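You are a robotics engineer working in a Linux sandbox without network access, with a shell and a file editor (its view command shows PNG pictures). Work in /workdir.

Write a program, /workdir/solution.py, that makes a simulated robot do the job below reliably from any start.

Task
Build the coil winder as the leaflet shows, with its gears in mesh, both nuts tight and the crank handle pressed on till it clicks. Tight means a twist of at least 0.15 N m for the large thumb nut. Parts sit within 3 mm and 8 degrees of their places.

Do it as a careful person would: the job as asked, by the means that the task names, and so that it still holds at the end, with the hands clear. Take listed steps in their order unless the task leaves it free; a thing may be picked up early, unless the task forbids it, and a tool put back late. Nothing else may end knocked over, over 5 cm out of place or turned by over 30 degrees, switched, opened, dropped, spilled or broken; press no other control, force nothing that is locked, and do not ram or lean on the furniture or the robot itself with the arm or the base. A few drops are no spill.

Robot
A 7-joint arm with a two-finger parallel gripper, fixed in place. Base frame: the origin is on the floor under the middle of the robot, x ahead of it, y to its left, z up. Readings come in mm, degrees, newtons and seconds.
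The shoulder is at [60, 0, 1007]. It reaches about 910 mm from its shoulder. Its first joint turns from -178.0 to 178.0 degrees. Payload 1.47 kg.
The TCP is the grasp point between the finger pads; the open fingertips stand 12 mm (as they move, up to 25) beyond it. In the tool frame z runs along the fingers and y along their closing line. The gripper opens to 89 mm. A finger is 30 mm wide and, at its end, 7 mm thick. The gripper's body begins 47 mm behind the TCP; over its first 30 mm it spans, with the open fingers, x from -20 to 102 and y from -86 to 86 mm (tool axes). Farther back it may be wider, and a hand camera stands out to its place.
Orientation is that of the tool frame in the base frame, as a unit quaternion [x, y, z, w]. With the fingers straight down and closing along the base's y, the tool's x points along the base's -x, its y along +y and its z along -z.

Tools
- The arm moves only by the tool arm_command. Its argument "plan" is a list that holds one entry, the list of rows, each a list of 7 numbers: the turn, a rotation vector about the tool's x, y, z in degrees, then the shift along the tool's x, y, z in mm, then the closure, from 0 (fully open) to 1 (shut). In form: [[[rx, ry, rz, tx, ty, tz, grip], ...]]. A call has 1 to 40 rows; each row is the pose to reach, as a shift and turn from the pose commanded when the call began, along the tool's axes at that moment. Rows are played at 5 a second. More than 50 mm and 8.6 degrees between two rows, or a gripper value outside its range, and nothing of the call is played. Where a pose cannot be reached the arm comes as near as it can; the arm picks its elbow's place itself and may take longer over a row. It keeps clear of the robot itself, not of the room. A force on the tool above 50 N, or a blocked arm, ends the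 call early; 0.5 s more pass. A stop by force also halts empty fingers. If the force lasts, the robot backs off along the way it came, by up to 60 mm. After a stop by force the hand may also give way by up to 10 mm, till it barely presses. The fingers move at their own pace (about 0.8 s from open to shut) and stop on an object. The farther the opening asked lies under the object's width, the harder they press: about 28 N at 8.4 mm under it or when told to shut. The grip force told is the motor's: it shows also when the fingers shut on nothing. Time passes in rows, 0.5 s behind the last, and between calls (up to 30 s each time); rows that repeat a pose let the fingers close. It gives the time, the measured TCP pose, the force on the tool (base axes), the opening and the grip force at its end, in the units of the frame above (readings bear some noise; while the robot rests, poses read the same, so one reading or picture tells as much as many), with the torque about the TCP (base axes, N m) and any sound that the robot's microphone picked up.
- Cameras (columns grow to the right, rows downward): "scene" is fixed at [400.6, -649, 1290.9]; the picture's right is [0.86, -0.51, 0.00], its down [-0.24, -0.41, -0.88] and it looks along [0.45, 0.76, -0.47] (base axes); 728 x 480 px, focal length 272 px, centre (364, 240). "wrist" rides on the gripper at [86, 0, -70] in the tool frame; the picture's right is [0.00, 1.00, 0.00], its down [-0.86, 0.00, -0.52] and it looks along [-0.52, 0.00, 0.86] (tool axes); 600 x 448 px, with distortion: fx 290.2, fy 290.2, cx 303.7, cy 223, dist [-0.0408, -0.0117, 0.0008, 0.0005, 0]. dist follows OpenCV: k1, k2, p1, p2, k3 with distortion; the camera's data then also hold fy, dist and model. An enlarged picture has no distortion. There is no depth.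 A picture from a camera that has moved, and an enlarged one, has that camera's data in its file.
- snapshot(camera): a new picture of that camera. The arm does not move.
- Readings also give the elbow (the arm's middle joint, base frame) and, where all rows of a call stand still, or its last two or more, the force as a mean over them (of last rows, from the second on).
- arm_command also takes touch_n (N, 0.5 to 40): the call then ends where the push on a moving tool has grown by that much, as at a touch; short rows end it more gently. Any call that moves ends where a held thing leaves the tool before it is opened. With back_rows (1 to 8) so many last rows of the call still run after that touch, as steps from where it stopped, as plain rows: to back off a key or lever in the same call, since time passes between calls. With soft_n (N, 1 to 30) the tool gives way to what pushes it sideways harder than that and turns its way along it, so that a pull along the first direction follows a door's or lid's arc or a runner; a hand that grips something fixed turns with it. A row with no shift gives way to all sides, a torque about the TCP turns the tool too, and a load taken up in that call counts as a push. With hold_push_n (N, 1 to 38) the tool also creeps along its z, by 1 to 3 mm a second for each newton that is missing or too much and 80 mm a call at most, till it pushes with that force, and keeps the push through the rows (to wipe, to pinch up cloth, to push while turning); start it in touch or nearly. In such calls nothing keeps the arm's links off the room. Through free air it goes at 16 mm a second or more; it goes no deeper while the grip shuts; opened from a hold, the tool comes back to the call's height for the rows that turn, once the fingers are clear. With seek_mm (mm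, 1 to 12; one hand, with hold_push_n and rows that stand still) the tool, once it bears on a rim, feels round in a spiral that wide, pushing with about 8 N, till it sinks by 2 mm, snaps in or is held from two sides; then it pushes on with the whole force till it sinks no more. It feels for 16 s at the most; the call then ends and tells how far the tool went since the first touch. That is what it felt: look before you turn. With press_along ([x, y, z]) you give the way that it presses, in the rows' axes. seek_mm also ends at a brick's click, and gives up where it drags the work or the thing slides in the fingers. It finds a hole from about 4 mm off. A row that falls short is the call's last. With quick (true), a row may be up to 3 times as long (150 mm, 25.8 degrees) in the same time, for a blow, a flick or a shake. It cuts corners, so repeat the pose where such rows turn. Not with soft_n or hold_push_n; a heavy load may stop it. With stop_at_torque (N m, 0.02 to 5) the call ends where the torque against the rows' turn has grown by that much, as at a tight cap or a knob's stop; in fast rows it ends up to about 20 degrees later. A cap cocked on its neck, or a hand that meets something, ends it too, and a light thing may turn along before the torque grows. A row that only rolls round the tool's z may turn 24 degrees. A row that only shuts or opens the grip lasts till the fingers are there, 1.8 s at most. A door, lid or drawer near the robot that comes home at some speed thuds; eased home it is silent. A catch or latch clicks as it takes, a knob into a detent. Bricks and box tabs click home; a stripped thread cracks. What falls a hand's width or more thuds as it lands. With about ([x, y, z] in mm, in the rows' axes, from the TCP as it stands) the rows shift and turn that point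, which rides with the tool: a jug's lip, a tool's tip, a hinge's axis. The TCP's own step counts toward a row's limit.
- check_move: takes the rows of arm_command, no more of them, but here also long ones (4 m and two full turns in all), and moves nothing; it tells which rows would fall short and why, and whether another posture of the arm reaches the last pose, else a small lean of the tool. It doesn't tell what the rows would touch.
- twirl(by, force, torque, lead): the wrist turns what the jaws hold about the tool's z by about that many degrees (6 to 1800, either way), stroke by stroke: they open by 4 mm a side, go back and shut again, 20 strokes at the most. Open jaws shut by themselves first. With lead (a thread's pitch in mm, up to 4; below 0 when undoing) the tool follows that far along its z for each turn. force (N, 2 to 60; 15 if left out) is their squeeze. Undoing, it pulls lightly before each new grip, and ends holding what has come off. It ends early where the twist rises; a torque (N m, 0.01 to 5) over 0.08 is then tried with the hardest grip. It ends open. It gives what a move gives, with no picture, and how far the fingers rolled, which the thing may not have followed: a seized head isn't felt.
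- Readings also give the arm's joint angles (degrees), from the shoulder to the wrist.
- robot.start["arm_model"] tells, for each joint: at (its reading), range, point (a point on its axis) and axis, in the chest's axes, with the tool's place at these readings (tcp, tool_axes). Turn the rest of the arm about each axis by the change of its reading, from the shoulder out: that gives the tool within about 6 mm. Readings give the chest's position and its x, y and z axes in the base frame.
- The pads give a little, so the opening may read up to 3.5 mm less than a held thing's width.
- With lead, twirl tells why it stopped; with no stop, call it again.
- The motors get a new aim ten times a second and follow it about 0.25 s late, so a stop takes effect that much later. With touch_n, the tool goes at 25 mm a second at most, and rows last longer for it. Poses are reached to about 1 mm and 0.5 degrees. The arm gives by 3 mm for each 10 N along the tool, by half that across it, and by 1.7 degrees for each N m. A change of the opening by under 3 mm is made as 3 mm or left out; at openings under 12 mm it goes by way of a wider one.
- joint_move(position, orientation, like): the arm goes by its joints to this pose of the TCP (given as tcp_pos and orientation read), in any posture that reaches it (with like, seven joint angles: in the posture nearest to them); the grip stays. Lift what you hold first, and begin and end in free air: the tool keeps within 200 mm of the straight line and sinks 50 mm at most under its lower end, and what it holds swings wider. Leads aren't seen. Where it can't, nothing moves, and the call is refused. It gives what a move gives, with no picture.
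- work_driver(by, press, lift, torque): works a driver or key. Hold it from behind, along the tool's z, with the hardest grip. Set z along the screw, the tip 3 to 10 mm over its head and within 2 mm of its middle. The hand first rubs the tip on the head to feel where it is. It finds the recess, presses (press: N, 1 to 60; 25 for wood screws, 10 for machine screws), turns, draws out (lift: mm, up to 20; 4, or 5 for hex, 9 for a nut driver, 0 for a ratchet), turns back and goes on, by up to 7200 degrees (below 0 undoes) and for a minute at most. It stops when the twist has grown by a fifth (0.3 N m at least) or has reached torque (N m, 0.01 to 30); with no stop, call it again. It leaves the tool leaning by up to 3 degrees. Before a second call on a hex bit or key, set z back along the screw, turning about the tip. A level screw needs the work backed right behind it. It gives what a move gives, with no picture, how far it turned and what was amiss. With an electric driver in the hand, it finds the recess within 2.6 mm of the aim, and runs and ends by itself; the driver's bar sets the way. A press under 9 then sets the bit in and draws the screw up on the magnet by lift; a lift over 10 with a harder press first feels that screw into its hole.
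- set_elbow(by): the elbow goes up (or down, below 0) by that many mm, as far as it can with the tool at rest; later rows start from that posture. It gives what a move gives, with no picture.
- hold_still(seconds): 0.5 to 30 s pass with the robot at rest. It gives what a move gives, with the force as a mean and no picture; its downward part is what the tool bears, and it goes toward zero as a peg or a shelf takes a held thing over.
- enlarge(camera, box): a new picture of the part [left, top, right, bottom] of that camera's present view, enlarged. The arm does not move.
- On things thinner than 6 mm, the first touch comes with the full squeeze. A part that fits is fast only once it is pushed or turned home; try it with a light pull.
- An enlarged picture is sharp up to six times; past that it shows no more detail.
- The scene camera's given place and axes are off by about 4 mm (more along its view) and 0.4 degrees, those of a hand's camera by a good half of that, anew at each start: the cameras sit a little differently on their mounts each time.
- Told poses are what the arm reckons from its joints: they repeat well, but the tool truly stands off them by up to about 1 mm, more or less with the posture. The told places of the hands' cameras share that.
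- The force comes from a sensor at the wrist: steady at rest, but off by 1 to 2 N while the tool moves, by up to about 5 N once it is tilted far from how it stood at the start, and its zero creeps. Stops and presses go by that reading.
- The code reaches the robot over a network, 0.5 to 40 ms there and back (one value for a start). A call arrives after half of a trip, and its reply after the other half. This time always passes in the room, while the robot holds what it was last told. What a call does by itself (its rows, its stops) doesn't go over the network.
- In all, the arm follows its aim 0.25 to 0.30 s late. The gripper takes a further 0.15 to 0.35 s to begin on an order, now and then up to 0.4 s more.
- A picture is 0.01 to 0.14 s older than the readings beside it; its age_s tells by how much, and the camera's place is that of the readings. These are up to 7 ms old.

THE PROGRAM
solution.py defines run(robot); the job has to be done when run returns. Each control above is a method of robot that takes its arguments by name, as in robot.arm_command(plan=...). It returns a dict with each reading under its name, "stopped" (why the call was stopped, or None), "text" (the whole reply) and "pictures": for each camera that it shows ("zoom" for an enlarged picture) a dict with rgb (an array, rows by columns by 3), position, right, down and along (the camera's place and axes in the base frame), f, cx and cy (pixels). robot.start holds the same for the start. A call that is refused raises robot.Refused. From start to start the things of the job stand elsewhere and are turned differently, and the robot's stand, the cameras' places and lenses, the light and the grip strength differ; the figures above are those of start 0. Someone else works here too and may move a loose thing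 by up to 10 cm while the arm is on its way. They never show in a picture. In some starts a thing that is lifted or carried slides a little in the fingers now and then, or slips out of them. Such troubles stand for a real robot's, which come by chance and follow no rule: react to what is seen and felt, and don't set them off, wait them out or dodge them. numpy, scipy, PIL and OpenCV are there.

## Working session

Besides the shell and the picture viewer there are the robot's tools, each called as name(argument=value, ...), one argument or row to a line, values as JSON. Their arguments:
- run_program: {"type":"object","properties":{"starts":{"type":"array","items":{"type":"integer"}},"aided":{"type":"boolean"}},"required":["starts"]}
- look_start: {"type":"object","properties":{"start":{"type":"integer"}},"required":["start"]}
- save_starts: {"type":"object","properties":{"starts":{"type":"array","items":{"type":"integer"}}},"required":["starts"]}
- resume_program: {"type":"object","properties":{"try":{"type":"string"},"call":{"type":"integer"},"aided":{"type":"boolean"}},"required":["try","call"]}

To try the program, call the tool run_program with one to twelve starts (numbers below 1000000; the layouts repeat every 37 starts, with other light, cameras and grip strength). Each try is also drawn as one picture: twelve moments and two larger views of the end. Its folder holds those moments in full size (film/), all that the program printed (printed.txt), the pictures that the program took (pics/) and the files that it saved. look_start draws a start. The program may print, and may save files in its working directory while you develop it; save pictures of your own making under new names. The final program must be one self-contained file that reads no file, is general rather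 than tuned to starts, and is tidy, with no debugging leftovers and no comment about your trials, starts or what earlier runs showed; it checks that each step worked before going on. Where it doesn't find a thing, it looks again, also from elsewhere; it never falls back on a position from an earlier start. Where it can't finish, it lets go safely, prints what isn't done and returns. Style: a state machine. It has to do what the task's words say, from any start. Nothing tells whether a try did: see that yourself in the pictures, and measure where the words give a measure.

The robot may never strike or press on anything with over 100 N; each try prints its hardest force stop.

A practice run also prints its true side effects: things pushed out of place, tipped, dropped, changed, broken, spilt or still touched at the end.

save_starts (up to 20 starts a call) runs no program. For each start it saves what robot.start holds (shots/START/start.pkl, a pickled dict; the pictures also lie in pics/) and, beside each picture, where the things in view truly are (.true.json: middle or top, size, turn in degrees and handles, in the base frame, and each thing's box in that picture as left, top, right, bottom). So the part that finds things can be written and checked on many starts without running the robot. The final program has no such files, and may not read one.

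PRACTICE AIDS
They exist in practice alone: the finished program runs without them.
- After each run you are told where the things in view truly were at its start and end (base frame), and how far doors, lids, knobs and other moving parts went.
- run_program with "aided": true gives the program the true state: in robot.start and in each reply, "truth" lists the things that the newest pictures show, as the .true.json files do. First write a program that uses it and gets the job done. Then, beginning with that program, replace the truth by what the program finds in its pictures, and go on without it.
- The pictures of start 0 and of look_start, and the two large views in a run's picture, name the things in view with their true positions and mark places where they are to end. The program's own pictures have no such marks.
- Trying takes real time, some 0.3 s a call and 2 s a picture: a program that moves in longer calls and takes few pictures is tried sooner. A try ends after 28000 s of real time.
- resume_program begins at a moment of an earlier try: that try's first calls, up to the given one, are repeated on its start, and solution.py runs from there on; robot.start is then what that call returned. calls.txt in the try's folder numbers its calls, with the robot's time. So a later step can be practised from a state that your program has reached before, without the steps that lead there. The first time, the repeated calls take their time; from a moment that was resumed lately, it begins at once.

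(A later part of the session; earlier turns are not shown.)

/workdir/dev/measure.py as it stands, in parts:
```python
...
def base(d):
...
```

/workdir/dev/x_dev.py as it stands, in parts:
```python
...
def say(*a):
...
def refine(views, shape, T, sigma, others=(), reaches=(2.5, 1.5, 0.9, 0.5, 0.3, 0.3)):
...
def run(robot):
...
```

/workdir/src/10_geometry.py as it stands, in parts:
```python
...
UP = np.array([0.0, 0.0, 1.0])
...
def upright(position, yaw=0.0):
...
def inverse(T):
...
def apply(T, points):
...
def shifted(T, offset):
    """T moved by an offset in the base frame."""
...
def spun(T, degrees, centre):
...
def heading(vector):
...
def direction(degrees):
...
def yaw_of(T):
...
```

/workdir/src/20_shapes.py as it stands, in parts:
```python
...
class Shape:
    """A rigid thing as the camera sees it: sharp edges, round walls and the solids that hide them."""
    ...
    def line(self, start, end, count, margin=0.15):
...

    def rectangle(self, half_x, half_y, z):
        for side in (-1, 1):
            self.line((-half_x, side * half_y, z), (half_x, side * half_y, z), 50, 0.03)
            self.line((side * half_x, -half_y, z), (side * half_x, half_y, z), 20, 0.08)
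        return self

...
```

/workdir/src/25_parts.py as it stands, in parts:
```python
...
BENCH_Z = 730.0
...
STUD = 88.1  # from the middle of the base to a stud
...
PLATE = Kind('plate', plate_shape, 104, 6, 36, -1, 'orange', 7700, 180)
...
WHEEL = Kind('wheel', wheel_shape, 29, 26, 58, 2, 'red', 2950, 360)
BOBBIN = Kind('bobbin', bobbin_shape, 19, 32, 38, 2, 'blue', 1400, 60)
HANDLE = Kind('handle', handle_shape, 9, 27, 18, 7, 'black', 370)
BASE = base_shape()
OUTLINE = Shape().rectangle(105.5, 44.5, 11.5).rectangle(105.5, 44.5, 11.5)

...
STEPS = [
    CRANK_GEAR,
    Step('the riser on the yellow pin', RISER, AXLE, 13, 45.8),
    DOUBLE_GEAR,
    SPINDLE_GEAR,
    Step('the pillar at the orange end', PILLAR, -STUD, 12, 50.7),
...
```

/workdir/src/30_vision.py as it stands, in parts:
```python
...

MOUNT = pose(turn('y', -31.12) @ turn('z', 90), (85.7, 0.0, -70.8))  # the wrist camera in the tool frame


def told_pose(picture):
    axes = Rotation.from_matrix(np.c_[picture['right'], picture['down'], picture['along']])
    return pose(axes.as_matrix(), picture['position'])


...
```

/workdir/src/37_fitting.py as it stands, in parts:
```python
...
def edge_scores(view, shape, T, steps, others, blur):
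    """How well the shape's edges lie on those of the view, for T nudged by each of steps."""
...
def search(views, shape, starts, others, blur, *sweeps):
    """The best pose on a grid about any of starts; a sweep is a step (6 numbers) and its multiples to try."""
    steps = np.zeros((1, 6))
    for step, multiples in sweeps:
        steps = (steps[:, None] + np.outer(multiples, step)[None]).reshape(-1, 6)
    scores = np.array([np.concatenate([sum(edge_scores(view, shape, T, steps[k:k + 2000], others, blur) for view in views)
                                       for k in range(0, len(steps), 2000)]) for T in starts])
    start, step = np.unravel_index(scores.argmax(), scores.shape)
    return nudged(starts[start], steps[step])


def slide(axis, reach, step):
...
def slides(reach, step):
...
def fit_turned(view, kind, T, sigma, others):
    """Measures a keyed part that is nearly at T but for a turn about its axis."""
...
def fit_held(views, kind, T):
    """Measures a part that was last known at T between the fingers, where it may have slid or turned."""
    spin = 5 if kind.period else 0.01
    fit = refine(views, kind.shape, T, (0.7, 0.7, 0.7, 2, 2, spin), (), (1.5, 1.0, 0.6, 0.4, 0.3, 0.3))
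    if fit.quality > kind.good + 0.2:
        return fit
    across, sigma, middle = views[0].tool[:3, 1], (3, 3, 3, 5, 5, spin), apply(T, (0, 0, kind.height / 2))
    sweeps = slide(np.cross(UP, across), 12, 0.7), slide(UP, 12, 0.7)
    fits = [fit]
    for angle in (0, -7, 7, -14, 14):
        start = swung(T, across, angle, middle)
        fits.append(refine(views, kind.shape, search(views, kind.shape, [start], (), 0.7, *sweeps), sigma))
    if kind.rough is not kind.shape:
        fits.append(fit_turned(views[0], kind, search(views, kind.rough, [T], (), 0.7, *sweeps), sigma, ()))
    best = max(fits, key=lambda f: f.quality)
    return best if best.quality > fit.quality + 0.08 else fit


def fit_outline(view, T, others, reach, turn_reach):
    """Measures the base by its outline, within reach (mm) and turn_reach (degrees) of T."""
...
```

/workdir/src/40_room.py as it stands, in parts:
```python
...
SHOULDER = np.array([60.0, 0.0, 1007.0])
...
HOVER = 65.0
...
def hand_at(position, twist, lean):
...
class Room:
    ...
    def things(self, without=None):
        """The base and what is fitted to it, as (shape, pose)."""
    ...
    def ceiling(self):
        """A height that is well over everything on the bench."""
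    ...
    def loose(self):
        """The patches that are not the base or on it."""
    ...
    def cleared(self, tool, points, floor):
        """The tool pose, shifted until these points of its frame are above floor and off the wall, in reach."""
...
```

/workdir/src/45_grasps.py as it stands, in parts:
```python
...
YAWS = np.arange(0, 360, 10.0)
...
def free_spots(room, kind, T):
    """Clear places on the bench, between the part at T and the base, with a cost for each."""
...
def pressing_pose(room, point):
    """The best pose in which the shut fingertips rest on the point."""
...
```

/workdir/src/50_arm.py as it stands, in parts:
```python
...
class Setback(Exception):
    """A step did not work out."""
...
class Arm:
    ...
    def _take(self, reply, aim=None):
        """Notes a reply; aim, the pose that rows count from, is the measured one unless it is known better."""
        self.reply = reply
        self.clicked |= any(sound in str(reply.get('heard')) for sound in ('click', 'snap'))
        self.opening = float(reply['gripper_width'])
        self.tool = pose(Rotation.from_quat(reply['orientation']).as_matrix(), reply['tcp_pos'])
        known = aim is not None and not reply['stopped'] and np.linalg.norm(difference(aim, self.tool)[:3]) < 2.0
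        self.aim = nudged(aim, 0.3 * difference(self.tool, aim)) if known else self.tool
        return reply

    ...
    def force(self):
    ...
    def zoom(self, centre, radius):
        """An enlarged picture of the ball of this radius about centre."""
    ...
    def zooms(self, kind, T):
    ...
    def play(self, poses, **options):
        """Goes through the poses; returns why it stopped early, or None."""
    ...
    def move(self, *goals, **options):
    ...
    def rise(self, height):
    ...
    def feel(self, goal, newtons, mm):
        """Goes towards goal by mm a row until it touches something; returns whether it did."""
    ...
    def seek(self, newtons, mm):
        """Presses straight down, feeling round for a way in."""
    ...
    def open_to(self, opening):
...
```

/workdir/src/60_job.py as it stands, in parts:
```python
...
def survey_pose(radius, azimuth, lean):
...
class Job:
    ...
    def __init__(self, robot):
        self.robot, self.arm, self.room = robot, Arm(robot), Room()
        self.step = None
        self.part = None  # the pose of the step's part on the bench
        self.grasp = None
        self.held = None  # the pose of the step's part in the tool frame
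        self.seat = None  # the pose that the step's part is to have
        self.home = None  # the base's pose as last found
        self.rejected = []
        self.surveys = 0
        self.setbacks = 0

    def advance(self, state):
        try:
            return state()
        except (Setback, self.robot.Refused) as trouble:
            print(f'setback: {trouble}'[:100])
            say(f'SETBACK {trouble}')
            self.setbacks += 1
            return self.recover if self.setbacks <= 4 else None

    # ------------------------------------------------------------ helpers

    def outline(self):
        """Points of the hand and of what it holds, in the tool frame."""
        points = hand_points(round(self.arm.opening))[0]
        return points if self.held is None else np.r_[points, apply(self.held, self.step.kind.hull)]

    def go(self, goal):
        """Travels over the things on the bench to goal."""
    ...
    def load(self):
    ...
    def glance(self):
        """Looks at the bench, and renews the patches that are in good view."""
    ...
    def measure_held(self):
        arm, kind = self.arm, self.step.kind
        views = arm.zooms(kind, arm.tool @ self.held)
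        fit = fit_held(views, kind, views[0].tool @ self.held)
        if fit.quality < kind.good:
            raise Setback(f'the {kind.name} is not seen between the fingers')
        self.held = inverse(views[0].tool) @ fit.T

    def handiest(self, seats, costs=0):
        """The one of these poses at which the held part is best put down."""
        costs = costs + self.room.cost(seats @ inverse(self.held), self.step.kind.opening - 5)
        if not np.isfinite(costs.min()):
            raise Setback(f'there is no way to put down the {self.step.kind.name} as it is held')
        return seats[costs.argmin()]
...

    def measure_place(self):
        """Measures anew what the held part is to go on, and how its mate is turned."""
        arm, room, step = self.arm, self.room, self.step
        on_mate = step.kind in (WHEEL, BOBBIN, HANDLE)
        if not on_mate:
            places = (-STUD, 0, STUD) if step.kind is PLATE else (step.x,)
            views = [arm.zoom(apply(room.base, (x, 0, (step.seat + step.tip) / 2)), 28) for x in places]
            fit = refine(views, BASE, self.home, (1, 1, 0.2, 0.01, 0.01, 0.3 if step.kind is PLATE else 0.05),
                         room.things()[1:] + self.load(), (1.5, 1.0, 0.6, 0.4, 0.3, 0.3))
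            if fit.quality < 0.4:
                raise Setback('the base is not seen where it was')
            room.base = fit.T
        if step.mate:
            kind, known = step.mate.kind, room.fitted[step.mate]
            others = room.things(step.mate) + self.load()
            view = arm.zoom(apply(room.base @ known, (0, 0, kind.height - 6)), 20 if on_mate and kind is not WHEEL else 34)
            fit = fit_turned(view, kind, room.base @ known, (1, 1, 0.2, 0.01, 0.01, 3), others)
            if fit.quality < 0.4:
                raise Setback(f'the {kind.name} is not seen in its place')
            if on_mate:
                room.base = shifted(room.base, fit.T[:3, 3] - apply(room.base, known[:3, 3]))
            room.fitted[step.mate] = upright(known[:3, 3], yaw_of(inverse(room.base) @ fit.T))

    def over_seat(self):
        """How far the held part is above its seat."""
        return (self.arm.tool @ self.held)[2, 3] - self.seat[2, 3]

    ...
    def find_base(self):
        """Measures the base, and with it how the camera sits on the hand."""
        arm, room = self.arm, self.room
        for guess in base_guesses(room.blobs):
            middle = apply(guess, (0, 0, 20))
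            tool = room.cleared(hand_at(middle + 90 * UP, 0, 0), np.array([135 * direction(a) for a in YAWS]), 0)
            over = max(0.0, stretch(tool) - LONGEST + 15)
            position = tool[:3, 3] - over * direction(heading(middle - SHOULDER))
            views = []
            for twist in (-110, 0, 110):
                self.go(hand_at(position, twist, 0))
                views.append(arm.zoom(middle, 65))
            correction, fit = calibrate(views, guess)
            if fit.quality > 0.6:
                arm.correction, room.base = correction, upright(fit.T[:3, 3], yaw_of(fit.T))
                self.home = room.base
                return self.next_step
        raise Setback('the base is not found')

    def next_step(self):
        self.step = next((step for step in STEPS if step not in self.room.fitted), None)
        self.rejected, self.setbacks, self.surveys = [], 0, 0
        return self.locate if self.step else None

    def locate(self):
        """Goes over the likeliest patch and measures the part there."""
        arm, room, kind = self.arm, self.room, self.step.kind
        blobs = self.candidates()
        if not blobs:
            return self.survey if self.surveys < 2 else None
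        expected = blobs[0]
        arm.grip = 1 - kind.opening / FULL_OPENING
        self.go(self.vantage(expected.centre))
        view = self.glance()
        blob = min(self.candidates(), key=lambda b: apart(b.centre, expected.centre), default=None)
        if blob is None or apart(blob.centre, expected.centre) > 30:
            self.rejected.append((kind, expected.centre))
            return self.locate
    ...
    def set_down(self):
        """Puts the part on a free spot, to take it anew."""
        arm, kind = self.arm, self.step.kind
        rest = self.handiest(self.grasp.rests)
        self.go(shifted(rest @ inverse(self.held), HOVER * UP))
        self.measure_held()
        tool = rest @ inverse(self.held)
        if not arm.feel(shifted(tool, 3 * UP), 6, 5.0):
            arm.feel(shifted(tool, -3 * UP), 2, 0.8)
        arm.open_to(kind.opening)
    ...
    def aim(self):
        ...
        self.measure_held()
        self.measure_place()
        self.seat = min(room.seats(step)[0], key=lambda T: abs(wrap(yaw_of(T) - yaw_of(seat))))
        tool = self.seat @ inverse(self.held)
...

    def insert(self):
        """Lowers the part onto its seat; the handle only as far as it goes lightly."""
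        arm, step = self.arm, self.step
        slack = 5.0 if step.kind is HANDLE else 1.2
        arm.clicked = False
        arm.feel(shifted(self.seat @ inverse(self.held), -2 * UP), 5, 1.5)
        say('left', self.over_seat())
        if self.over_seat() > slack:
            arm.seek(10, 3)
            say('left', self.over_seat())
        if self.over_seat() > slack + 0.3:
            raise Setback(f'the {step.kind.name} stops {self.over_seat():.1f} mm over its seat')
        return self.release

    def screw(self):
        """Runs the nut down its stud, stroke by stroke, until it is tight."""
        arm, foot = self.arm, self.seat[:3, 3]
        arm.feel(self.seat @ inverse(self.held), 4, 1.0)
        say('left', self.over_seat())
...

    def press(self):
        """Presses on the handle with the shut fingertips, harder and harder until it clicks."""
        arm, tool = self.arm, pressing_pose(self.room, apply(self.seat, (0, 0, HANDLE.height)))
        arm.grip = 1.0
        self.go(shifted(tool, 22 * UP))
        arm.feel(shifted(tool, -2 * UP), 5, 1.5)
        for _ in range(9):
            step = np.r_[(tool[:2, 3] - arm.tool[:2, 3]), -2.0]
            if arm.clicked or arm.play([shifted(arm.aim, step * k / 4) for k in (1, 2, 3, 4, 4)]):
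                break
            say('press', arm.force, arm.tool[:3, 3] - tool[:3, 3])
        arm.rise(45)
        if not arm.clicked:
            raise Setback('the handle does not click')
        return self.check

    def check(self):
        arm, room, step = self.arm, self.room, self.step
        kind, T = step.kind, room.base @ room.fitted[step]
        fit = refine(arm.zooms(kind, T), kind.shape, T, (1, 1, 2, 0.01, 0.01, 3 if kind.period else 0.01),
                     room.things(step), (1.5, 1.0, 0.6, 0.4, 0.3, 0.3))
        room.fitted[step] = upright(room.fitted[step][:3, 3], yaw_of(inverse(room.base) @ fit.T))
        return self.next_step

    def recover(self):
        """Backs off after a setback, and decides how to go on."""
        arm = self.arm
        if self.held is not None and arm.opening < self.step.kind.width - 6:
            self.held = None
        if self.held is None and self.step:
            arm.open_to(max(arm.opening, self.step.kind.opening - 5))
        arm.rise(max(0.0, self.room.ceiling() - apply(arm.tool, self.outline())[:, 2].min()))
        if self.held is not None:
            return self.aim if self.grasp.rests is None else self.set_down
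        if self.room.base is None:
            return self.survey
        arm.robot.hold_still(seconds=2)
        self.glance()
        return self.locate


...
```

```bash
cd /workdir && cat dev/x_dev.py dev/log.sh dev/resume.py dev/lib.py dev/build.sh dev/mont.py; ls runs | tail -30; nproc
```

```text
import pickle, base64, os, time, traceback
from PIL import Image
np.set_printoptions(precision=2, suppress=True, linewidth=200)
class Counted:
    def __init__(s, robot): s._r = robot; s.n = 0; s.start = robot.start; s.Refused = robot.Refused; s.t = 0
    def __getattr__(s, name):
        f = getattr(s._r, name)
        def g(**k):
            s.n += 1; r = f(**k); s.t = r.get('time_s', s.t); s.last = r; watch(r, s.n)
            if name not in ('snapshot', 'enlarge'): LOG.write(f"  #{s.n} {name.replace('arm_command', '')} {({a: b for a, b in k.items() if a not in ('plan', 'press_along', 'position', 'orientation', 'like')})} rows={len(k['plan'][0]) if 'plan' in k else ''} t={r.get('time_s')} p={r.get('tcp_pos')} F={r.get('force')} M={r.get('wrist_torque')} w={r.get('gripper_width')} q={[round(a) for a in r.get('joint angles', [])]} {(r.get('stopped') or '')[:90]}\n")
            if name not in ('arm_command', 'snapshot', 'enlarge') or r.get('stopped') or any(w in r.get('text', '') for w in ('heard',)): LOG.write('    TEXT ' + ' | '.join(l for l in r['text'].split('\n') if not l.startswith(('time_s', 'tcp_pos', 'orient', 'force', 'wrist_t', 'gripper_w', 'joint', 'elbow', 'chest', 'stopped in'))) + '\n')
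            return r
        return g
FITS = {}; LOG = None; JOB = None; SEEN = [0]
def say(*a):
    LOG.write(' '.join(str(x) for x in a) + '\n'); LOG.flush()
_refine = refine
def refine(views, shape, T, sigma, others=(), reaches=(2.5, 1.5, 0.9, 0.5, 0.3, 0.3)):
    fit = _refine(views, shape, T, sigma, others, reaches)
    import sys
    SEEN[0] += 1; who = sys._getframe(1).f_code.co_name
    d = difference(fit.T, T); d[3:] *= 57.3
    say(f' fit{SEEN[0]:03d} {who} q={fit.quality:.2f} n={sum(len(m[1]) for m in fit.matches)} d={d} at={fit.T[:3, 3]} yaw={yaw_of(fit.T):.1f} tilt={tilt_of(fit.T):.1f}')
    FITS[SEEN[0]] = dict(who=who, T=fit.T, prior=T, q=fit.quality, sigma=sigma, step=STEPS.index(JOB.step) if JOB.step else None, views=[dict(f=v.f, cx=v.cx, told=v.told, camera=v.camera, opening=v.opening) for v in views])
    ims = []
    for v in views:
        im = v.rgb.copy(); p, t = v.edges(shape, fit.T, others)
        for u in v.project(apply(fit.T, p)): cv2.circle(im, tuple(np.round(u * 16).astype(int)), 16, (0, 255, 0), -1, cv2.LINE_AA, 4)
        ims.append(im)
    h = max(i.shape[0] for i in ims)
    Image.fromarray(np.concatenate([np.pad(i, ((0, h - i.shape[0]), (0, 0), (0, 0))) for i in ims], 1)).save(f'fit{SEEN[0]:03d}_{who}.jpg', quality=88)
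    return fit
KINDS = [ORANGE, TEAL, YELLOW, RISER, PILLAR, PLATE, NUT, WHEEL, BOBBIN, HANDLE]
def pack(o):
    if isinstance(o, Step): return ('@step', STEPS.index(o))
    if isinstance(o, Kind): return ('@kind', KINDS.index(o))
    if isinstance(o, View): return None
    if isinstance(o, np.ndarray): return ('@np', o.tolist())
    if isinstance(o, np.generic): return o.item()
    if isinstance(o, dict): return ('@dict', [(pack(k), pack(v)) for k, v in o.items()])
    if isinstance(o, (list, tuple, set)): return ('@' + type(o).__name__, [pack(x) for x in o])
    if type(o).__name__ in ('Room', 'Wall', 'Blob', 'Grasp'): return ('@obj', type(o).__name__, pack(o.__dict__))
    return o
def unpack(o):
    if not isinstance(o, tuple): return o
    k = o[0]
    if k == '@step': return STEPS[o[1]]
    if k == '@kind': return KINDS[o[1]]
    if k == '@np': return np.array(o[1])
    if k == '@dict': return {unpack(a): unpack(b) for a, b in o[1]}
    if k == '@obj':
        x = globals()[o[1]].__new__(globals()[o[1]]); x.__dict__.update(unpack(o[2])); return x
    return {'@list': list, '@tuple': tuple, '@set': set}[k](unpack(x) for x in o[1])
RESUME = None; STOP = None
def begin(robot):
    global LOG, JOB
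    LOG = open('log.txt', 'w'); r = Counted(robot); job = JOB = Job(r); state = job.survey
    if RESUME:
        s = pickle.loads(base64.b64decode(RESUME))
        job.__dict__.update(unpack(s['job'])); job.arm.correction = unpack(s['correction']); job.arm.grip = s['grip']; r.n = s['n']
        state = getattr(job, s['state'])
    return r, job, state
STATES = {}
TRUE = {}
def watch(rep, n):
    for x in rep.get('truth') or []:
        if not any(w in x['name'] for w in ('winder base', 'crank gear', 'double gear', 'spindle gear', 'purple riser', 'walnut', 'white pillar', 'red hand', 'blue bobbin', 'large thumb', 'crank handle')): continue
        L = TRUE.setdefault(x['name'], []); k = (np.array(x['centre']), x['tilt'])
        if not any(np.linalg.norm(k[0] - a) < 3 and abs(k[1] - b) < 4 for a, b in L):
            L.append(k)
            if 'tcp_pos' in rep and (np.linalg.norm(k[0] - rep['tcp_pos']) > 45 or rep['gripper_force'] < 3):
                if n > 20: LOG.write(f"  TRUTH {x['name']} {x['centre']} yaw {x['yaw']} tilt {x['tilt']}\n")
def mark(r, job, state):
    say(f'== call {r.n} t={r.t} {state.__name__} {job.step.name if job.step else ""}')
    STATES[r.n] = dict(job=pack({k: v for k, v in job.__dict__.items() if k not in ('arm', 'robot')}), correction=pack(job.arm.correction), grip=job.arm.grip, n=r.n, state=state.__name__)
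def finish():
    pickle.dump(STATES, open('states.pkl', 'wb')); pickle.dump(FITS, open('fits.pkl', 'wb')); LOG.close()
def run(robot):
    r, job, state = begin(robot)
    try:
        while state and not (STOP and STOP(job, state)):
            mark(r, job, state); state = job.advance(state) if hasattr(job, 'advance') else state()
    except Exception as e:
        say(traceback.format_exc()); print('EXC', repr(e), 'call', r.n, job.step.name if job.step else '')
    finish()
#!/bin/bash
# log.sh RUN [from-pattern]: compact log
f=/workdir/runs/$1/log.txt
sed -n "/${2:-.}/,\$p" $f | grep -v '^  #.*{} rows.*\] $\|quick\|TEXT gripper_force: [0-9.]*$' | sed 's/stopped in row/SIR/; s/the commanded pos.*//; s/ M=\[[^]]*\]//; s/ n=[0-9]*//; s/  */ /g' | cut -c1-${W:-170}
# resume.py runfolder call [state] -> writes dev/x_resume.py
import sys,pickle,base64
s=pickle.load(open(f'/workdir/runs/{sys.argv[1]}/states.pkl','rb'))[int(sys.argv[2])]
if len(sys.argv)>3: s['state']=sys.argv[3]
open('/workdir/dev/x_resume.py','w').write('RESUME = %r\n'%base64.b64encode(pickle.dumps(s)).decode()); print(s['state'])
import glob,pickle,json,sys,re
for f in sorted(glob.glob('/workdir/src/*.py')): exec(compile(open(f).read(),f,'exec'))
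from PIL import Image
np.set_printoptions(precision=2,suppress=True,linewidth=160)
def draw(view,shape,T,others=(),S=1,im=None):
    if im is None: im=cv2.resize(view.rgb,None,fx=S,fy=S,interpolation=cv2.INTER_CUBIC)
    p,t=view.edges(shape,T,others)
    for u in view.project(apply(T,p)): cv2.circle(im,tuple(np.round(((u+.5)*S-.5)*16).astype(int)),16,(0,255,0),-1,cv2.LINE_AA,4)
    return im
def save(ims,name,n=3):
    h=max(i.shape[0] for i in ims);w=max(i.shape[1] for i in ims)
    W=np.zeros((h*((len(ims)+n-1)//n),w*n,3),np.uint8)
    for k,i in enumerate(ims): W[k//n*h:k//n*h+i.shape[0],k%n*w:k%n*w+i.shape[1]]=i
    Image.fromarray(W).save(name)
def loadpic(path):
    d=json.load(open(path[:-4]+'.json')); d={k:(np.array(v) if isinstance(v,list) else v) for k,v in d.items()}
    d['rgb']=np.array(Image.open(path).convert('RGB')); return d
def truth(s):
    t={}
    for c in('scene','wrist'):
        for th in json.load(open(f'/workdir/shots/{s%37}/pics/000_{c}.true.json'))['things']: t[(th['name'],tuple(th['centre']))]=th
    return list(t.values())

def fitviews(run, n):
    """(record, views) of fit number n in a run folder"""
    rec = pickle.load(open(f'/workdir/runs/{run}/fits.pkl', 'rb'))[n]; out = []
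    for v in rec['views']:
        for j in sorted(glob.glob(f'/workdir/runs/{run}/pics/*.json')):
            d = json.load(open(j))
            if 'f' in d and abs(d['f'] - v['f']) < .2 and abs(d['cx'] - .5 - v['cx']) < .2 and np.abs(np.array(d['position']) - v['told'][:3, 3]).max() < .06:
                w = View(loadpic(j[:-5] + '.png'), np.eye(4), v['opening']); w.camera = v['camera']; out.append(w); break
    return rec, out
#!/bin/bash
# build.sh [extra.py ...]: concatenates src into solution.py (extras are appended and may override run)
cd /workdir
python3 - "$@" <<'P'
import sys,glob
fs=sorted(glob.glob('src/*.py'))+sys.argv[1:]
parts=[open(f).read().strip('\n') for f in fs]
open('solution.py','w').write('\n\n\n'.join(parts)+'\n')
P
python3 -m py_compile solution.py && wc -l solution.py
import sys
from PIL import Image, ImageDraw
out=sys.argv[1]; n=int(sys.argv[2]); fs=sys.argv[3:]
import os
S=float(os.environ.get('S',1))
ims=[Image.open(f).convert('RGB') for f in fs]
ims=[i.resize((int(i.width*S),int(i.height*S)),Image.LANCZOS) for i in ims]
w=max(i.width for i in ims);h=max(i.height for i in ims)
W=Image.new('RGB',(w*n,h*((len(ims)+n-1)//n)))
for k,im in enumerate(ims):
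    W.paste(im,(k%n*w,k//n*h)); ImageDraw.Draw(W).text((k%n*w+3,k//n*h+3),'/'.join(fs[k].split('/')[-3:])[-40:],fill=(255,0,255))
W.save(out)
007_start19
007_start5
008_start11
008_start19
008_start2
008_start5
009_start7
010_start7
011_start7
012_start7
013_start7
014_start7
015_start7
016_start7
017_start7
018_start7
019_start7
020_start7
021_start7
022_start1
022_start2
022_start7
023_start0
023_start1
023_start2
023_start3
023_start4
023_start5
023_start6
023_start8
2
```

```bash
cd /workdir && ls runs/023_start5 | head -20; ls runs/023_start5/film; cat runs/023_start5/printed.txt; W=200 dev/log.sh 023_start5 '== call.*handle' | head -90
```

```text
calls.txt
film
film.png
fit001_fit_base.jpg
fit002_fit_base.jpg
fit003_fit_base.jpg
fit004_calibrate.jpg
fit005_fit_turned.jpg
fit006_pick.jpg
fit007_fit_held.jpg
fit008_fit_held.jpg
fit009_measure_place.jpg
fit010_fit_held.jpg
fit011_check.jpg
fit012_fit_standing.jpg
fit013_pick.jpg
fit014_fit_held.jpg
fit015_fit_held.jpg
fit016_measure_place.jpg
fit017_fit_held.jpg
00_0s.png
01_43s.png
02_82s.png
03_110s.png
04_161s.png
05_225s.png
06_315s.png
07_432s.png
08_602s.png
09_705s.png
10_837s.png
11_950s.png
setback: the arm stopped on its way: stopped in row 20: the held thing left the tool; the commanded 
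setback: the handle does not click
== call 479 t=744.0 locate the handle on the wheel
== call 481 t=749.6 locate the handle on the wheel
 fit088 fit_standing q=0.08 d=[-0.03 -0.24 0.15 0. -0. -0. ] at=[661.39 9.27 730.15] yaw=-0.0 tilt=0.0
 fit089 fit_lying q=0.81 d=[-0.53 0.52 -0.65 2.44 1.11 2.2 ] at=[673.69 14.84 737.8 ] yaw=141.8 tilt=88.0
 fit090 fit_lying q=0.24 d=[ 0.89 1.2 -0.51 0.19 -1.48 -4.57] at=[648.71 9.9 738.65] yaw=-94.7 tilt=90.0
== call 484 t=757.2 pick the handle on the wheel
 #486 set_elbow {'by': 150} rows= t=763.9 p=[644.1, 8.1, 821.1] F=[-0.2, 0.3, -0.5] w=31.6 q=[-22, 43, 14, 134, -23, -57, -8] 
 TEXT gripper_force: 0.1 | out of reach, approached as far as the arm can: row 1
 #487 {'touch_n': 6} rows=14 t=767.2 p=[642.6, 6.5, 755.3] F=[-0.3, 0.3, -0.5] w=31.6 q=[-21, 55, 12, 128, -23, -63, -11] 
 fit091 pick q=0.82 d=[ 1.31 -0.16 -0.27 -0.23 0.92 0.11] at=[675. 14.68 737.53] yaw=152.8 tilt=87.0
 fit092 fit_held q=0.53 d=[-0.04 -0.12 -0.3 -0.7 -0.02 -0. ] at=[674.64 14.45 802.53] yaw=162.6 tilt=86.9
== call 493 t=772.4 set_down the handle on the wheel
 TRUTH black crank handle [731.0, 8.0, 742.0] yaw 53.0 tilt 76
 #494 {} rows=25 t=776.8 p=[657.0, 45.9, 858.0] F=[0.6, 0.7, -1.0] w=0.0 q=[-10, 46, 23, 69, -15, 83, 9] SIR 20: the held thing left the tool; 
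SETBACK the arm stopped on its way: SIR 20: the held thing left the tool; 
== call 494 t=776.8 recover the handle on the wheel
 TRUTH black crank handle [758.0, -3.0, 743.0] yaw 20.0 tilt 0
 #497 hold_still {'seconds': 2} rows= t=781.8 p=[657.0, 45.7, 858.0] F=[0.5, 0.5, -0.8] w=26.7 q=[-10, 46, 23, 69, -15, 83, 9] 
 TEXT mean force: [0.55, 0.53, -0.9] | gripper_force: 0.0
== call 498 t=781.8 locate the handle on the wheel
 #501 set_elbow {'by': 150} rows= t=793.3 p=[-24.5, 654.4, 847.3] F=[0.2, 0.7, -0.4] w=32.1 q=[87, 46, 15, 72, -12, 64, 13] 
 TEXT gripper_force: 0.1 | out of reach, approached as far as the arm can: row 1
== call 502 t=793.3 locate the handle on the wheel
 fit093 fit_standing q=0.08 d=[-0.05 0.08 0.05 -0. -0. 0. ] at=[ 6.97 625.21 730.05] yaw=0.0 tilt=0.0
 fit094 fit_lying q=0.10 d=[-0.55 0.25 0.01 -0.15 -0.09 0.57] at=[ -3.88 635.06 738.45] yaw=-59.5 tilt=88.3
 fit095 fit_lying q=0.05 d=[-1.1 0.6 0.02 -0.21 -0.12 0.17] at=[ 9.07 612.04 739.17] yaw=-59.9 tilt=91.7
== call 505 t=795.0 locate the handle on the wheel
== call 505 t=795.0 survey the handle on the wheel
== call 521 t=826.7 locate the handle on the wheel
 #524 set_elbow {'by': 150} rows= t=840.6 p=[-19.5, 649.1, 839.2] F=[-0.4, 0.7, -1.0] w=31.6 q=[93, 44, 6, 75, -5, 61, 10] 
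 TEXT gripper_force: 0.1 | out of reach, approached as far as the arm can: row 1
 fit096 fit_standing q=0.10 d=[ 0.6 0.38 -0. -0. 0. -0. ] at=[-24.99 640.24 730. ] yaw=-0.0 tilt=0.0
 fit097 fit_lying q=0.10 d=[-0.53 0.54 0.03 -1.38 -0.83 1.36] at=[-18.27 650.88 738.48] yaw=-58.5 tilt=86.9
 fit098 fit_lying q=0.07 d=[-0.97 0.69 -0.02 0.22 0.11 -1.35] at=[ -5.21 627.65 739.14] yaw=-61.0 tilt=91.3
== call 526 t=840.6 locate the handle on the wheel
 fit099 fit_standing q=0.92 d=[-0.61 -0.01 -0.66 -0. 0. -0. ] at=[757.31 -2.18 729.34] yaw=-0.0 tilt=0.0
 fit100 fit_lying q=0.23 d=[0.83 1.62 0.19 0.44 2.79 3.85] at=[770.95 -4.14 738.64] yaw=172.6 tilt=85.7
 fit101 fit_lying q=0.12 d=[ 1.81 -0.12 -0.35 -1.32 -5.43 -1.89] at=[745.52 -0.27 738.8 ] yaw=-14.9 tilt=85.9
== call 530 t=851.7 pick the handle on the wheel
 #532 {'touch_n': 6} rows=13 t=857.0 p=[757.1, -2.2, 761.2] F=[-0.1, 0.4, -0.7] w=31.6 q=[12, 64, -24, 56, 24, 64, -10] 
 fit102 pick q=0.91 d=[-0.08 -0.23 0.18 0. 0. -0. ] at=[757.24 -2.41 729.52] yaw=-0.0 tilt=0.0
 fit103 fit_held q=0.72 d=[-0.17 0.11 -0.06 -0.16 0.22 -0. ] at=[757.3 -2.4 794.74] yaw=-0.0 tilt=0.6
== call 538 t=862.2 aim the handle on the wheel
 fit104 fit_held q=0.88 d=[-0.04 0.03 -0.07 0.04 -0.07 -0. ] at=[572.4 360.89 822.64] yaw=-27.1 tilt=0.0
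 fit105 fit_turned q=0.94 d=[ 0.11 -0.33 -0.17 -0. 0. 1.33] at=[614.27 335.27 775.57] yaw=-27.2 tilt=0.0
 fit106 fit_held q=0.81 d=[ 0.04 -0.02 0.07 0.01 0.05 -0. ] at=[632.91 326.34 807.41] yaw=-27.1 tilt=0.1
== call 545 t=871.2 insert the handle on the wheel
 #546 {'touch_n': 5} rows=13 t=874.4 p=[632.5, 326.8, 819.7] F=[-0.6, 0.3, 2.4] w=17.2 q=[48, 50, -27, 73, 23, 62, 45] 
left 0.5099696046145255
== call 546 t=874.4 release the handle on the wheel
== call 548 t=877.2 press the handle on the wheel
 #550 {'touch_n': 5} rows=16 t=883.2 p=[632.9, 325.9, 839.9] F=[0.7, 0.1, 3.2] w=0.0 q=[50, 49, -31, 73, 25, 65, 57] 
press [ 1.1 -0.4 5.6] [ 1.14 -0.24 1.06]
 TRUTH red hand wheel [615.0, 335.0, 789.0] yaw -24.0 tilt 4
press [ 1.6 -0.7 7.9] [ 1.14 -0.24 0.96]
press [ 2.2 -1.3 10. ] [ 0.94 -0.14 0.96]
press [ 3.1 -1.3 11.9] [ 0.74 -0.14 0.96]
press [ 3.5 -1.7 14. ] [ 0.64 -0.04 0.86]
press [ 3.9 -1.8 15.1] [ 0.64 -0.14 1.06]
press [ 4.8 -1.8 17.2] [ 0.84 -0.24 0.86]
press [ 5. -2.3 19.3] [ 0.74 -0.14 0.86]
press [ 4.9 -2.6 21.4] [ 1.14 -0.14 0.66]
SETBACK the handle does not click
== call 560 t=898.5 recover the handle on the wheel
 #563 hold_still {'seconds': 2} rows= t=903.5 p=[625.5, 328.1, 863.7] F=[-0.2, 0.3, -0.9] w=26.7 q=[50, 46, -31, 73, 24, 67, 58] 
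 TEXT mean force: [-0.16, 0.31, -0.84] | gripper_force: 0.1
== call 564 t=903.5 locate the handle on the wheel
== call 564 t=903.5 survey the handle on the wheel
== call 580 t=932.7 locate the handle on the wheel
 #583 set_elbow {'by': 150} rows= t=946.6 p=[-24.0, 651.0, 847.8] F=[0.3, 0.8, -0.8] w=32.3 q=[95, 43, 3, 74, -2, 62, 8] 
 TEXT gripper_force: 0.0 | out of reach, approached as far as the arm can: row 1
== call 584 t=946.6 locate the handle on the wheel
== call 586 t=948.3 locate the handle on the wheel
== call 588 t=950.2 locate the handle on the wheel
```

View /workdir/start0/pics/000_scene.png

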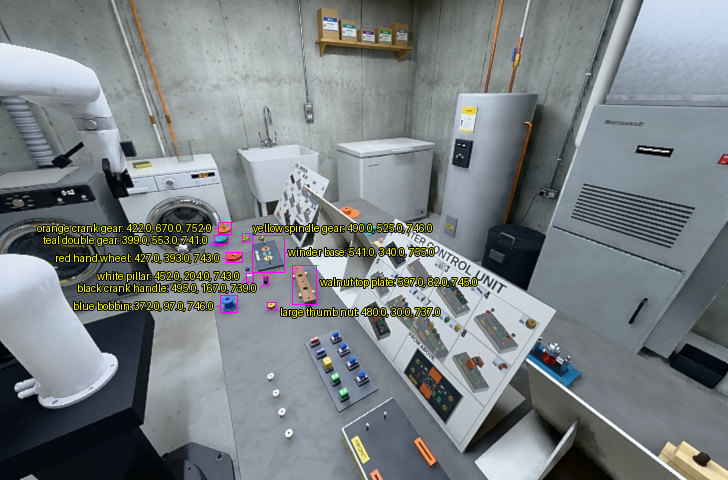

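```bash
cd /workdir && grep -h ' check q=' runs/023_*/log.txt runs/022_*/log.txt | sed 's/ n=[0-9]*//; s/  */ /g' | awk '{print $3,$4,$5,$6,$7}' | tr '\n' ';' | cut -c1-3500; echo; grep -h -B1 -A1 'snap' runs/02[0-3]*/log.txt | grep -v snapshot | cut -c1-220 | head; cat dev/layouts.py | head -30
```

```text
q=0.93 d=[-0.16 0.26 0.29 0.;q=0.91 d=[0.25 0.36 0.02 0.;q=0.99 d=[-1. -1.21 -0.05 0.;q=0.94 d=[ 0.25 -0.26 0.24;q=0.93 d=[-0.16 0.08 0.19 -0.;q=1.00 d=[ 0.18 -0.07 0.13;q=0.79 d=[-0.21 -0.38 0.23 0.;q=0.86 d=[ 0.6 -0.07 -0.21;q=0.88 d=[ 0.07 -0.39 -0.31;q=0.94 d=[-0.04 0.34 -0.46 -0.;q=0.80 d=[-0.22 -0.13 -0.85 -0.;q=0.78 d=[-0.15 -0.3 -1.24 -0.;q=0.89 d=[-0.18 -0.07 0.33 -0.;q=0.90 d=[ 0.64 0.29 -0.23;q=0.95 d=[ 0.22 -0.28 0.62;q=0.94 d=[-0.01 0.27 0.08 -0.;q=1.00 d=[ 0.25 -0.17 0.11;q=0.84 d=[0.27 0.44 0.52 0.;q=0.81 d=[ 0.69 -0.08 -0.09;q=0.95 d=[ 0.32 -0.18 0.1;q=0.93 d=[-0.02 -0.55 -0.18 -0.;q=0.97 d=[-0.69 -0.76 -0.16 -0.;q=0.79 d=[ 0.17 -0.43 0.33;q=0.85 d=[ 0.53 0.33 -0.03;q=0.91 d=[ 0.71 -0.1 -0.09;q=0.91 d=[ 0.54 0.38 0.22;q=0.87 d=[-0.31 -0.06 0.21 -0.;q=1.00 d=[ 0.28 -0.11 0.22;q=0.80 d=[ 0.49 0.15 0.26;q=0.82 d=[ 0.3 0.49 -0.12;q=0.77 d=[ 0.34 0.45 -0.14;q=0.92 d=[ 0.33 0.06 -0.01;q=0.81 d=[-0.26 -0.14 -0.95 0.;q=0.84 d=[ 0.18 -0.46 -1.44;q=0.78 d=[ 0.21 -0.08 0.16;q=0.90 d=[ 0.23 -0.01 -0.04;q=0.92 d=[ 0.15 -0.07 0.4;q=0.89 d=[ 0.02 -0.04 0.22;q=1.00 d=[ 0.17 -0.06 0.24;q=0.81 d=[ 0.01 0.07 0.53;q=0.88 d=[ 0.16 0.56 -0.01;q=0.80 d=[-0.29 -1.39 0.15 0.;q=0.96 d=[-0.85 -1.17 -0.52 -0.;q=0.81 d=[-0.4 -0.75 -0.39 0.;q=0.26 d=[-0.67 -0.41 -1.71 0.;q=0.81 d=[ 0.33 0.01 -0.25;q=0.95 d=[ 0.24 0.16 0.18;q=0.89 d=[-0. 0.02 -0.02 -0.;q=0.92 d=[ 0.23 0.2 0.48;q=0.88 d=[-0.4 0.17 0.19 -0.;

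  #104  {'hold_push_n': 25} rows=15 t=181.4 p=[518.4, 339.5, 836.4] F=[-1.5, 2.8, 24.9] M=[-0.09, 0.07, -0.04] w=0.0 q=[36, 27, 0, 104, 0, 48, -44] 
    TEXT mean force: [-1.86, 2.49, 23.72] | gripper_force: 22.3 | heard: snap
left -2.4732881343350073
--
  File "solution.py", line 1147, in view
                     ~~~~~~~~~~~~~~~~~~~^^^^^^^^^^^^^^^^
exec(open('/workdir/dev/lib.py').read())
ims=[]
for s in range(20):
    T=truth(s)
    V=View(pickle.load(open(f'/workdir/shots/{s}/start.pkl','rb'))['pictures']['wrist'],np.eye(4),89)
    w=find_wall([V])
    im=np.full((400,320,3),255,np.uint8); S=0.38
    px=lambda p:(int((p[0]-80)*S),int((900-p[1])*S))
    cv2.circle(im,px((60,0)),int(722*S),(200,200,255),1)
    for d in (w.distance,w.distance-345):
        a=w.normal*d; t=direction(heading(w.normal)+90)
        cv2.line(im,px(a-1500*t),px(a+1500*t),(120,120,120),1)
    COL={'orange':(255,120,0),'teal':(0,160,160),'purple':(140,0,200),'yellow':(210,200,0),'walnut':(120,60,20),'white':(150,150,150),'red':(220,0,0),'blue':(0,0,220),'large':(180,140,40),'black':(0,0,0),'winder':(60,60,60)}
    for th in T:
        c=COL.get(th['name'].split()[0],(0,255,0))
        if th['size'][0]>100:
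            b=cv2.boxPoints(((0,0),tuple(th['size'][:2]),th['yaw']))+th['centre'][:2]
            cv2.polylines(im,[np.array([px(p) for p in b])],True,c,1)
        else: cv2.circle(im,px(th['centre']),max(2,int(th['size'][0]/2*S)),c,-1)
    cv2.putText(im,f'{s} n={len(T)}',(5,15),0,.5,(0,0,0))
    cv2.rectangle(im,(0,0),(319,399),(0,0,0))
    ims.append(im)
save(ims,'/tmp/lay.png',5)
```

```bash
cd /workdir && python3 - <<'P'
import re
def sub(f, a, b, n=1):
    s=open(f).read(); assert s.count(a)>=1, (f,a); s=s.replace(a,b,n); open(f,'w').write(s)
# shapes: rectangle with a count
sub('src/20_shapes.py', '''    def rectangle(self, half_x, half_y, z):
        for side in (-1, 1):
            self.line((-half_x, side * half_y, z), (half_x, side * half_y, z), 50, 0.03)
            self.line((side * half_x, -half_y, z), (side * half_x, half_y, z), 20, 0.08)
''','''    def rectangle(self, half_x, half_y, z, count=50):
        for side in (-1, 1):
            self.line((-half_x, side * half_y, z), (half_x, side * half_y, z), count, 0.03)
            self.line((side * half_x, -half_y, z), (side * half_x, half_y, z), count * 2 // 5, 0.08)
''')
sub('src/25_parts.py','OUTLINE = Shape().rectangle(105.5, 44.5, 11.5).rectangle(105.5, 44.5, 11.5)','OUTLINE = Shape().rectangle(105.5, 44.5, 11.5, 100)')
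sub('src/37_fitting.py','''    """The best pose on a grid about any of starts; a sweep is a step (6 numbers) and its multiples to try."""
    steps = np.zeros((1, 6))
    for step, multiples in sweeps:
        steps = (steps[:, None] + np.outer(multiples, step)[None]).reshape(-1, 6)
    scores = np.array([np.concatenate([sum(edge_scores(view, shape, T, steps[k:k + 2000], others, blur) for view in views)
                                       for k in range(0, len(steps), 2000)]) for T in starts])
    start, step = np.unravel_index(scores.argmax(), scores.shape)
''','''    """The best pose on a grid about any of starts; a sweep is a step (6 numbers) and its multiples to try."""
    steps, favour = np.zeros((1, 6)), np.ones(1)
    for step, multiples in sweeps:
        steps = (steps[:, None] + np.outer(multiples, step)[None]).reshape(-1, 6)
        favour = np.outer(favour, 1 - 0.02 * np.abs(multiples) / multiples.max()).ravel()
    batches = np.array_split(steps, 1 + len(steps) // 2000)
    scores = np.array([np.concatenate([sum(edge_scores(view, shape, T, batch, others, blur) for view in views)
                                       for batch in batches]) for T in starts])
    start, step = np.unravel_index((scores * favour).argmax(), scores.shape)
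''')
f='src/60_job.py'
s=open(f).read()
a=s.index('    def measure_place(self):'); b=s.index('    def over_seat(self):')
s=s[:a]+'''    def track_base(self):
        """Measures the base by its outline, since it stands loose."""
        room = self.room
        fit = fit_outline(self.arm.view(), room.base, room.things()[1:] + self.load(), 8, 3)
        if fit.quality < 0.55:
            self.base_lost = True
            raise Setback('the base is not seen where it was')
        room.base = fit.T

    def measure_pins(self):
        """Measures the pins or studs that the held part is to go on."""
        room, step = self.room, self.step
        places = (-STUD, 0, STUD) if step.kind is PLATE else (step.x,)
        views = [self.arm.zoom(apply(room.base, (x, 0, (step.seat + step.tip) / 2)), 28) for x in places]
        others = room.things()[1:] + self.load()
        T = search(views, BASE, [room.base], others, 0.5, *slides(3, 0.5))
        fit = refine(views, BASE, T, (1, 1, 0.2, 0.01, 0.01, 0.3 if step.kind is PLATE else 0.05), others, FINE)
        if fit.quality < 0.4:
            raise Setback(f'the place of the {step.kind.name} is not seen')
        room.base = upright(fit.T[:3, 3], yaw_of(fit.T))

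    def measure_mate(self, carries):
        """Measures how the part's mate is turned and, if that carries it, where it is."""
        room, mate = self.room, self.step.mate
        kind, known, others = mate.kind, room.fitted[mate], room.things(mate) + self.load()
        view = self.arm.zoom(apply(room.base @ known, (0, 0, kind.height - 6)), 20 if carries and kind is not WHEEL else 34)
        fit = fit_turned(view, kind, room.base @ known, (1, 1, 0.2, 0.01, 0.01, 3), others)
        if fit.quality < 0.4:
            raise Setback(f'the {kind.name} is not seen in its place')
        if carries:
            room.base = shifted(room.base, (fit.T[:3, 3] - apply(room.base, known[:3, 3])) * (1, 1, 0))
        room.fitted[mate] = upright(known[:3, 3], yaw_of(inverse(room.base) @ fit.T))

'''+s[b:]
s=s.replace('''        self.measure_place()
''','''        self.track_base()
        on_mate = step.kind in (WHEEL, BOBBIN, HANDLE)
        if not on_mate:
            self.measure_pins()
        if step.mate:
            self.measure_mate(on_mate)
''')
s=s.replace('''        self.home = None  # the base's pose as last found
''','''        self.base_lost = False
''').replace('''                self.home = room.base
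''','')
a=s.index('    def advance(self, state):'); b=s.index('    # ------------------------------------------------------------ helpers')
s=s[:a]+'''    def advance(self, state):
        try:
            return state()
        except (Setback, self.robot.Refused) as trouble:
            print(f'setback: {trouble}'[:90])
            say(f'SETBACK {trouble}')
            self.setbacks += 1
            if state == self.retire:
                return None
            if state == self.give_up:
                return self.retire
            return self.recover if self.setbacks <= 7 else self.give_up

'''+s[b:]
a=s.index('    def insert(self):'); b=s.index('    def screw(self):')
s=s[:a]+'''    def insert(self):
        """Lowers the part onto its seat; the handle only as far as it goes lightly."""
        arm, step = self.arm, self.step
        slack = 5.0 if step.kind is HANDLE else 1.3
        arm.clicked = False
        arm.feel(shifted(self.seat @ inverse(self.held), -2 * UP), 5, 1.5)
        say('left', self.over_seat())
        if self.over_seat() > slack:
            self.measure_held()
            say('left', self.over_seat())
        if self.over_seat() > slack:
            arm.seek(10, 3)
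            say('left', self.over_seat())
        if self.over_seat() > slack + 0.2:
            raise Setback(f'the {step.kind.name} stops {self.over_seat():.1f} mm over its seat')
        return self.release

'''+s[b:]
a=s.index('    def press(self):'); b=s.index('def run(robot):')
s=s[:a]+'''    def press(self):
        """Presses on the handle with the shut fingertips, harder and harder until it clicks."""
        arm, tool = self.arm, pressing_pose(self.room, apply(self.seat, (0, 0, HANDLE.height)))
        arm.grip = 1.0
        self.go(shifted(tool, 22 * UP))
        zero, pushed = arm.force[2], np.zeros(3)
        if not arm.feel(shifted(tool, -3 * UP), 5, 1.5):
            raise Setback('the handle is not felt on its pin')
        while not arm.clicked and arm.force[2] - zero < 47 and pushed[2] > -70:
            step = np.r_[tool[:2, 3] - arm.tool[:2, 3], -3.5]
            if arm.play([shifted(arm.aim, step * k / 4) for k in (1, 2, 3, 4, 4)]):
                break
            pushed += step
            say('press', arm.force, arm.tool[:3, 3] - tool[:3, 3])
        arm.move(shifted(arm.aim, -pushed), shifted(arm.aim, 45 * UP - pushed), mm=15.0)
        if not arm.clicked:
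            raise Setback('the handle does not click')
        arm.open_to(HANDLE.opening)
        return self.check

    def check(self):
        """Makes sure that the part is seen at its place."""
        arm, room, step = self.arm, self.room, self.step
        kind, T, others = step.kind, room.base @ room.fitted[step], room.things(step)
        views = arm.zooms(kind, T)
        start = search(views, kind.shape, [T], others, 0.5, *slides(3, 0.6))
        fit = refine(views, kind.shape, start, (1, 1, 2, 0.01, 0.01, 3 if kind.period else 0.01), others, FINE)
        if fit.quality < kind.good or abs(fit.T[2, 3] - T[2, 3]) > 2.5:
            del room.fitted[step]
            raise Setback(f'the {kind.name} is not seen at its place')
        room.fitted[step] = upright(room.fitted[step][:3, 3], yaw_of(inverse(room.base) @ fit.T))
        return self.next_step

    def recover(self):
        """Backs off after a setback, and decides how to go on."""
        arm, room = self.arm, self.room
        if self.held is not None and arm.opening < self.step.kind.width - 6:
            self.held = None
        if self.held is None and self.step:
            arm.open_to(max(arm.opening, self.step.kind.opening - 5))
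        arm.rise(max(0.0, room.ceiling() - apply(arm.tool, self.outline())[:, 2].min()))
        if room.base is None:
            return self.survey
        if self.base_lost:
            return self.refind_base
        if self.held is not None:
            return self.aim if self.grasp.rests is None else self.set_down
        if self.step in room.fitted:
            return self.press if self.step.kind is HANDLE and not arm.clicked else self.check
        arm.robot.hold_still(seconds=2)
        self.glance()
        return self.locate

    def refind_base(self):
        """Looks for the base from high up, after it has been moved."""
        arm, room = self.arm, self.room
        middle = room.base[:3, 3]
        outward = direction(heading(middle - SHOULDER))
        tool = hand_at(middle + 240 * UP - (90 + 15 * self.setbacks) * outward, 0, 20)
        self.go(room.cleared(tool, self.outline(), 0))
        fit = fit_outline(arm.view(), room.base, self.load(), 120, 40)
        if fit.quality < 0.55:
            raise Setback('the base is not found')
        room.base, self.base_lost = fit.T, False
        return self.recover

    def give_up(self):
        """Says what is left undone, and puts down what is held."""
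        print('not done:', '; '.join(step.name for step in STEPS[STEPS.index(self.step) if self.step else 0:]))
        if self.held is not None:
            part = self.arm.tool @ self.held
            drop = BENCH_Z - apply(part, self.step.kind.hull)[:, 2].min()
            rests = [shifted(spun(part, yaw, part[:3, 3]), np.r_[spot[:2] - part[:2, 3], drop])
                     for spot, _ in free_spots(self.room, self.step.kind, part) for yaw in YAWS]
            self.put_down(self.handiest(np.array(rests)))
        return self.retire

    def retire(self):
        """Takes the hand well clear of the work."""
        arm, room = self.arm, self.room
        arm.open_to(arm.opening + 6)
        self.held = None
        arm.rise(30)
        arm.grip = 0.0
        goal = survey_pose(470, heading(arm.tool[:3, 3] - SHOULDER), 0)
        self.go(goal) if room.wall else arm.move(goal)


'''+s[b:]
s=s.replace('''        arm, kind = self.arm, self.step.kind
        rest = self.handiest(self.grasp.rests)
        self.go(shifted(rest @ inverse(self.held), HOVER * UP))
        self.measure_held()
        tool = rest @ inverse(self.held)
        if not arm.feel(shifted(tool, 3 * UP), 6, 5.0):
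            arm.feel(shifted(tool, -3 * UP), 2, 0.8)
        arm.open_to(kind.opening)
        self.held = None
        arm.rise(HOVER)
        self.glance()
''','''        rest = self.handiest(self.grasp.rests)
        self.go(shifted(rest @ inverse(self.held), HOVER * UP))
        self.measure_held()
        self.put_down(rest)
        self.glance()
''')
s=s.replace('''    def over_seat(self):''','''    def put_down(self, rest):
        """Lowers the held part until it rests on the bench, lets go and rises."""
        arm, tool = self.arm, rest @ inverse(self.held)
        self.go(shifted(tool, HOVER * UP))
        if not arm.feel(shifted(tool, 3 * UP), 6, 5.0):
            arm.feel(shifted(tool, -3 * UP), 2, 0.8)
        arm.open_to(self.step.kind.opening)
        self.held = None
        arm.rise(HOVER)

    def over_seat(self):''')
s=s.replace("return self.locate if self.step else None","return self.locate if self.step else self.retire")
s=s.replace("return self.survey if self.surveys < 2 else None","return self.survey if self.surveys < 2 else self.give_up")
s=s.replace("self.rejected, self.setbacks, self.surveys = [], 0, 0\n","self.rejected, self.setbacks, self.surveys = [], 0, 0\n")
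open(f,'w').write(s)
sub('src/30_vision.py','def told_pose(picture):','''FINE = (1.5, 1.0, 0.6, 0.4, 0.3, 0.3)  # how far edges are sought, round by round, for a pose that is nearly known


def told_pose(picture):''')
s=open('src/30_vision.py').read().replace("# the wrist camera in the tool frame\n\n\nFINE","# the wrist camera in the tool frame\nFINE"); open('src/30_vision.py','w').write(s)
sub('src/37_fitting.py',"(), (1.5, 1.0, 0.6, 0.4, 0.3, 0.3))","(), FINE)")
sub('src/50_arm.py',"any(sound in str(reply.get('heard')) for sound in ('click', 'snap'))","any(sound in str(reply.get('heard', '')) for sound in ('click', 'snap'))")
P
cat >> dev/x_dev.py <<'E'
E
python3 - <<'P'
s=open('/workdir/dev/x_dev.py').read()
s=s.replace("any(w in r.get('text', '') for w in ('heard',)): LOG.write('    TEXT ' +","any(w in r.get('text', '') for w in ('heard',)): LOG.write(f'    TEXT [{r.get(\"heard\")}] ' +")
open('/workdir/dev/x_dev.py','w').write(s)
P
dev/build.sh dev/x_dev.py; grep -n 'home' src/*.py
```

```text
1787 solution.py
```

```bash
cd /workdir && ls -t /tmp/*.py | head -12; grep -l choose_grasp /tmp/*.py
```

```text
/tmp/b.py
/tmp/s.py
/tmp/h.py
/tmp/c.py
/tmp/t2.py
/tmp/rest.py
/tmp/k.py
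/tmp/l.py
/tmp/t.py
/tmp/t3.py
```

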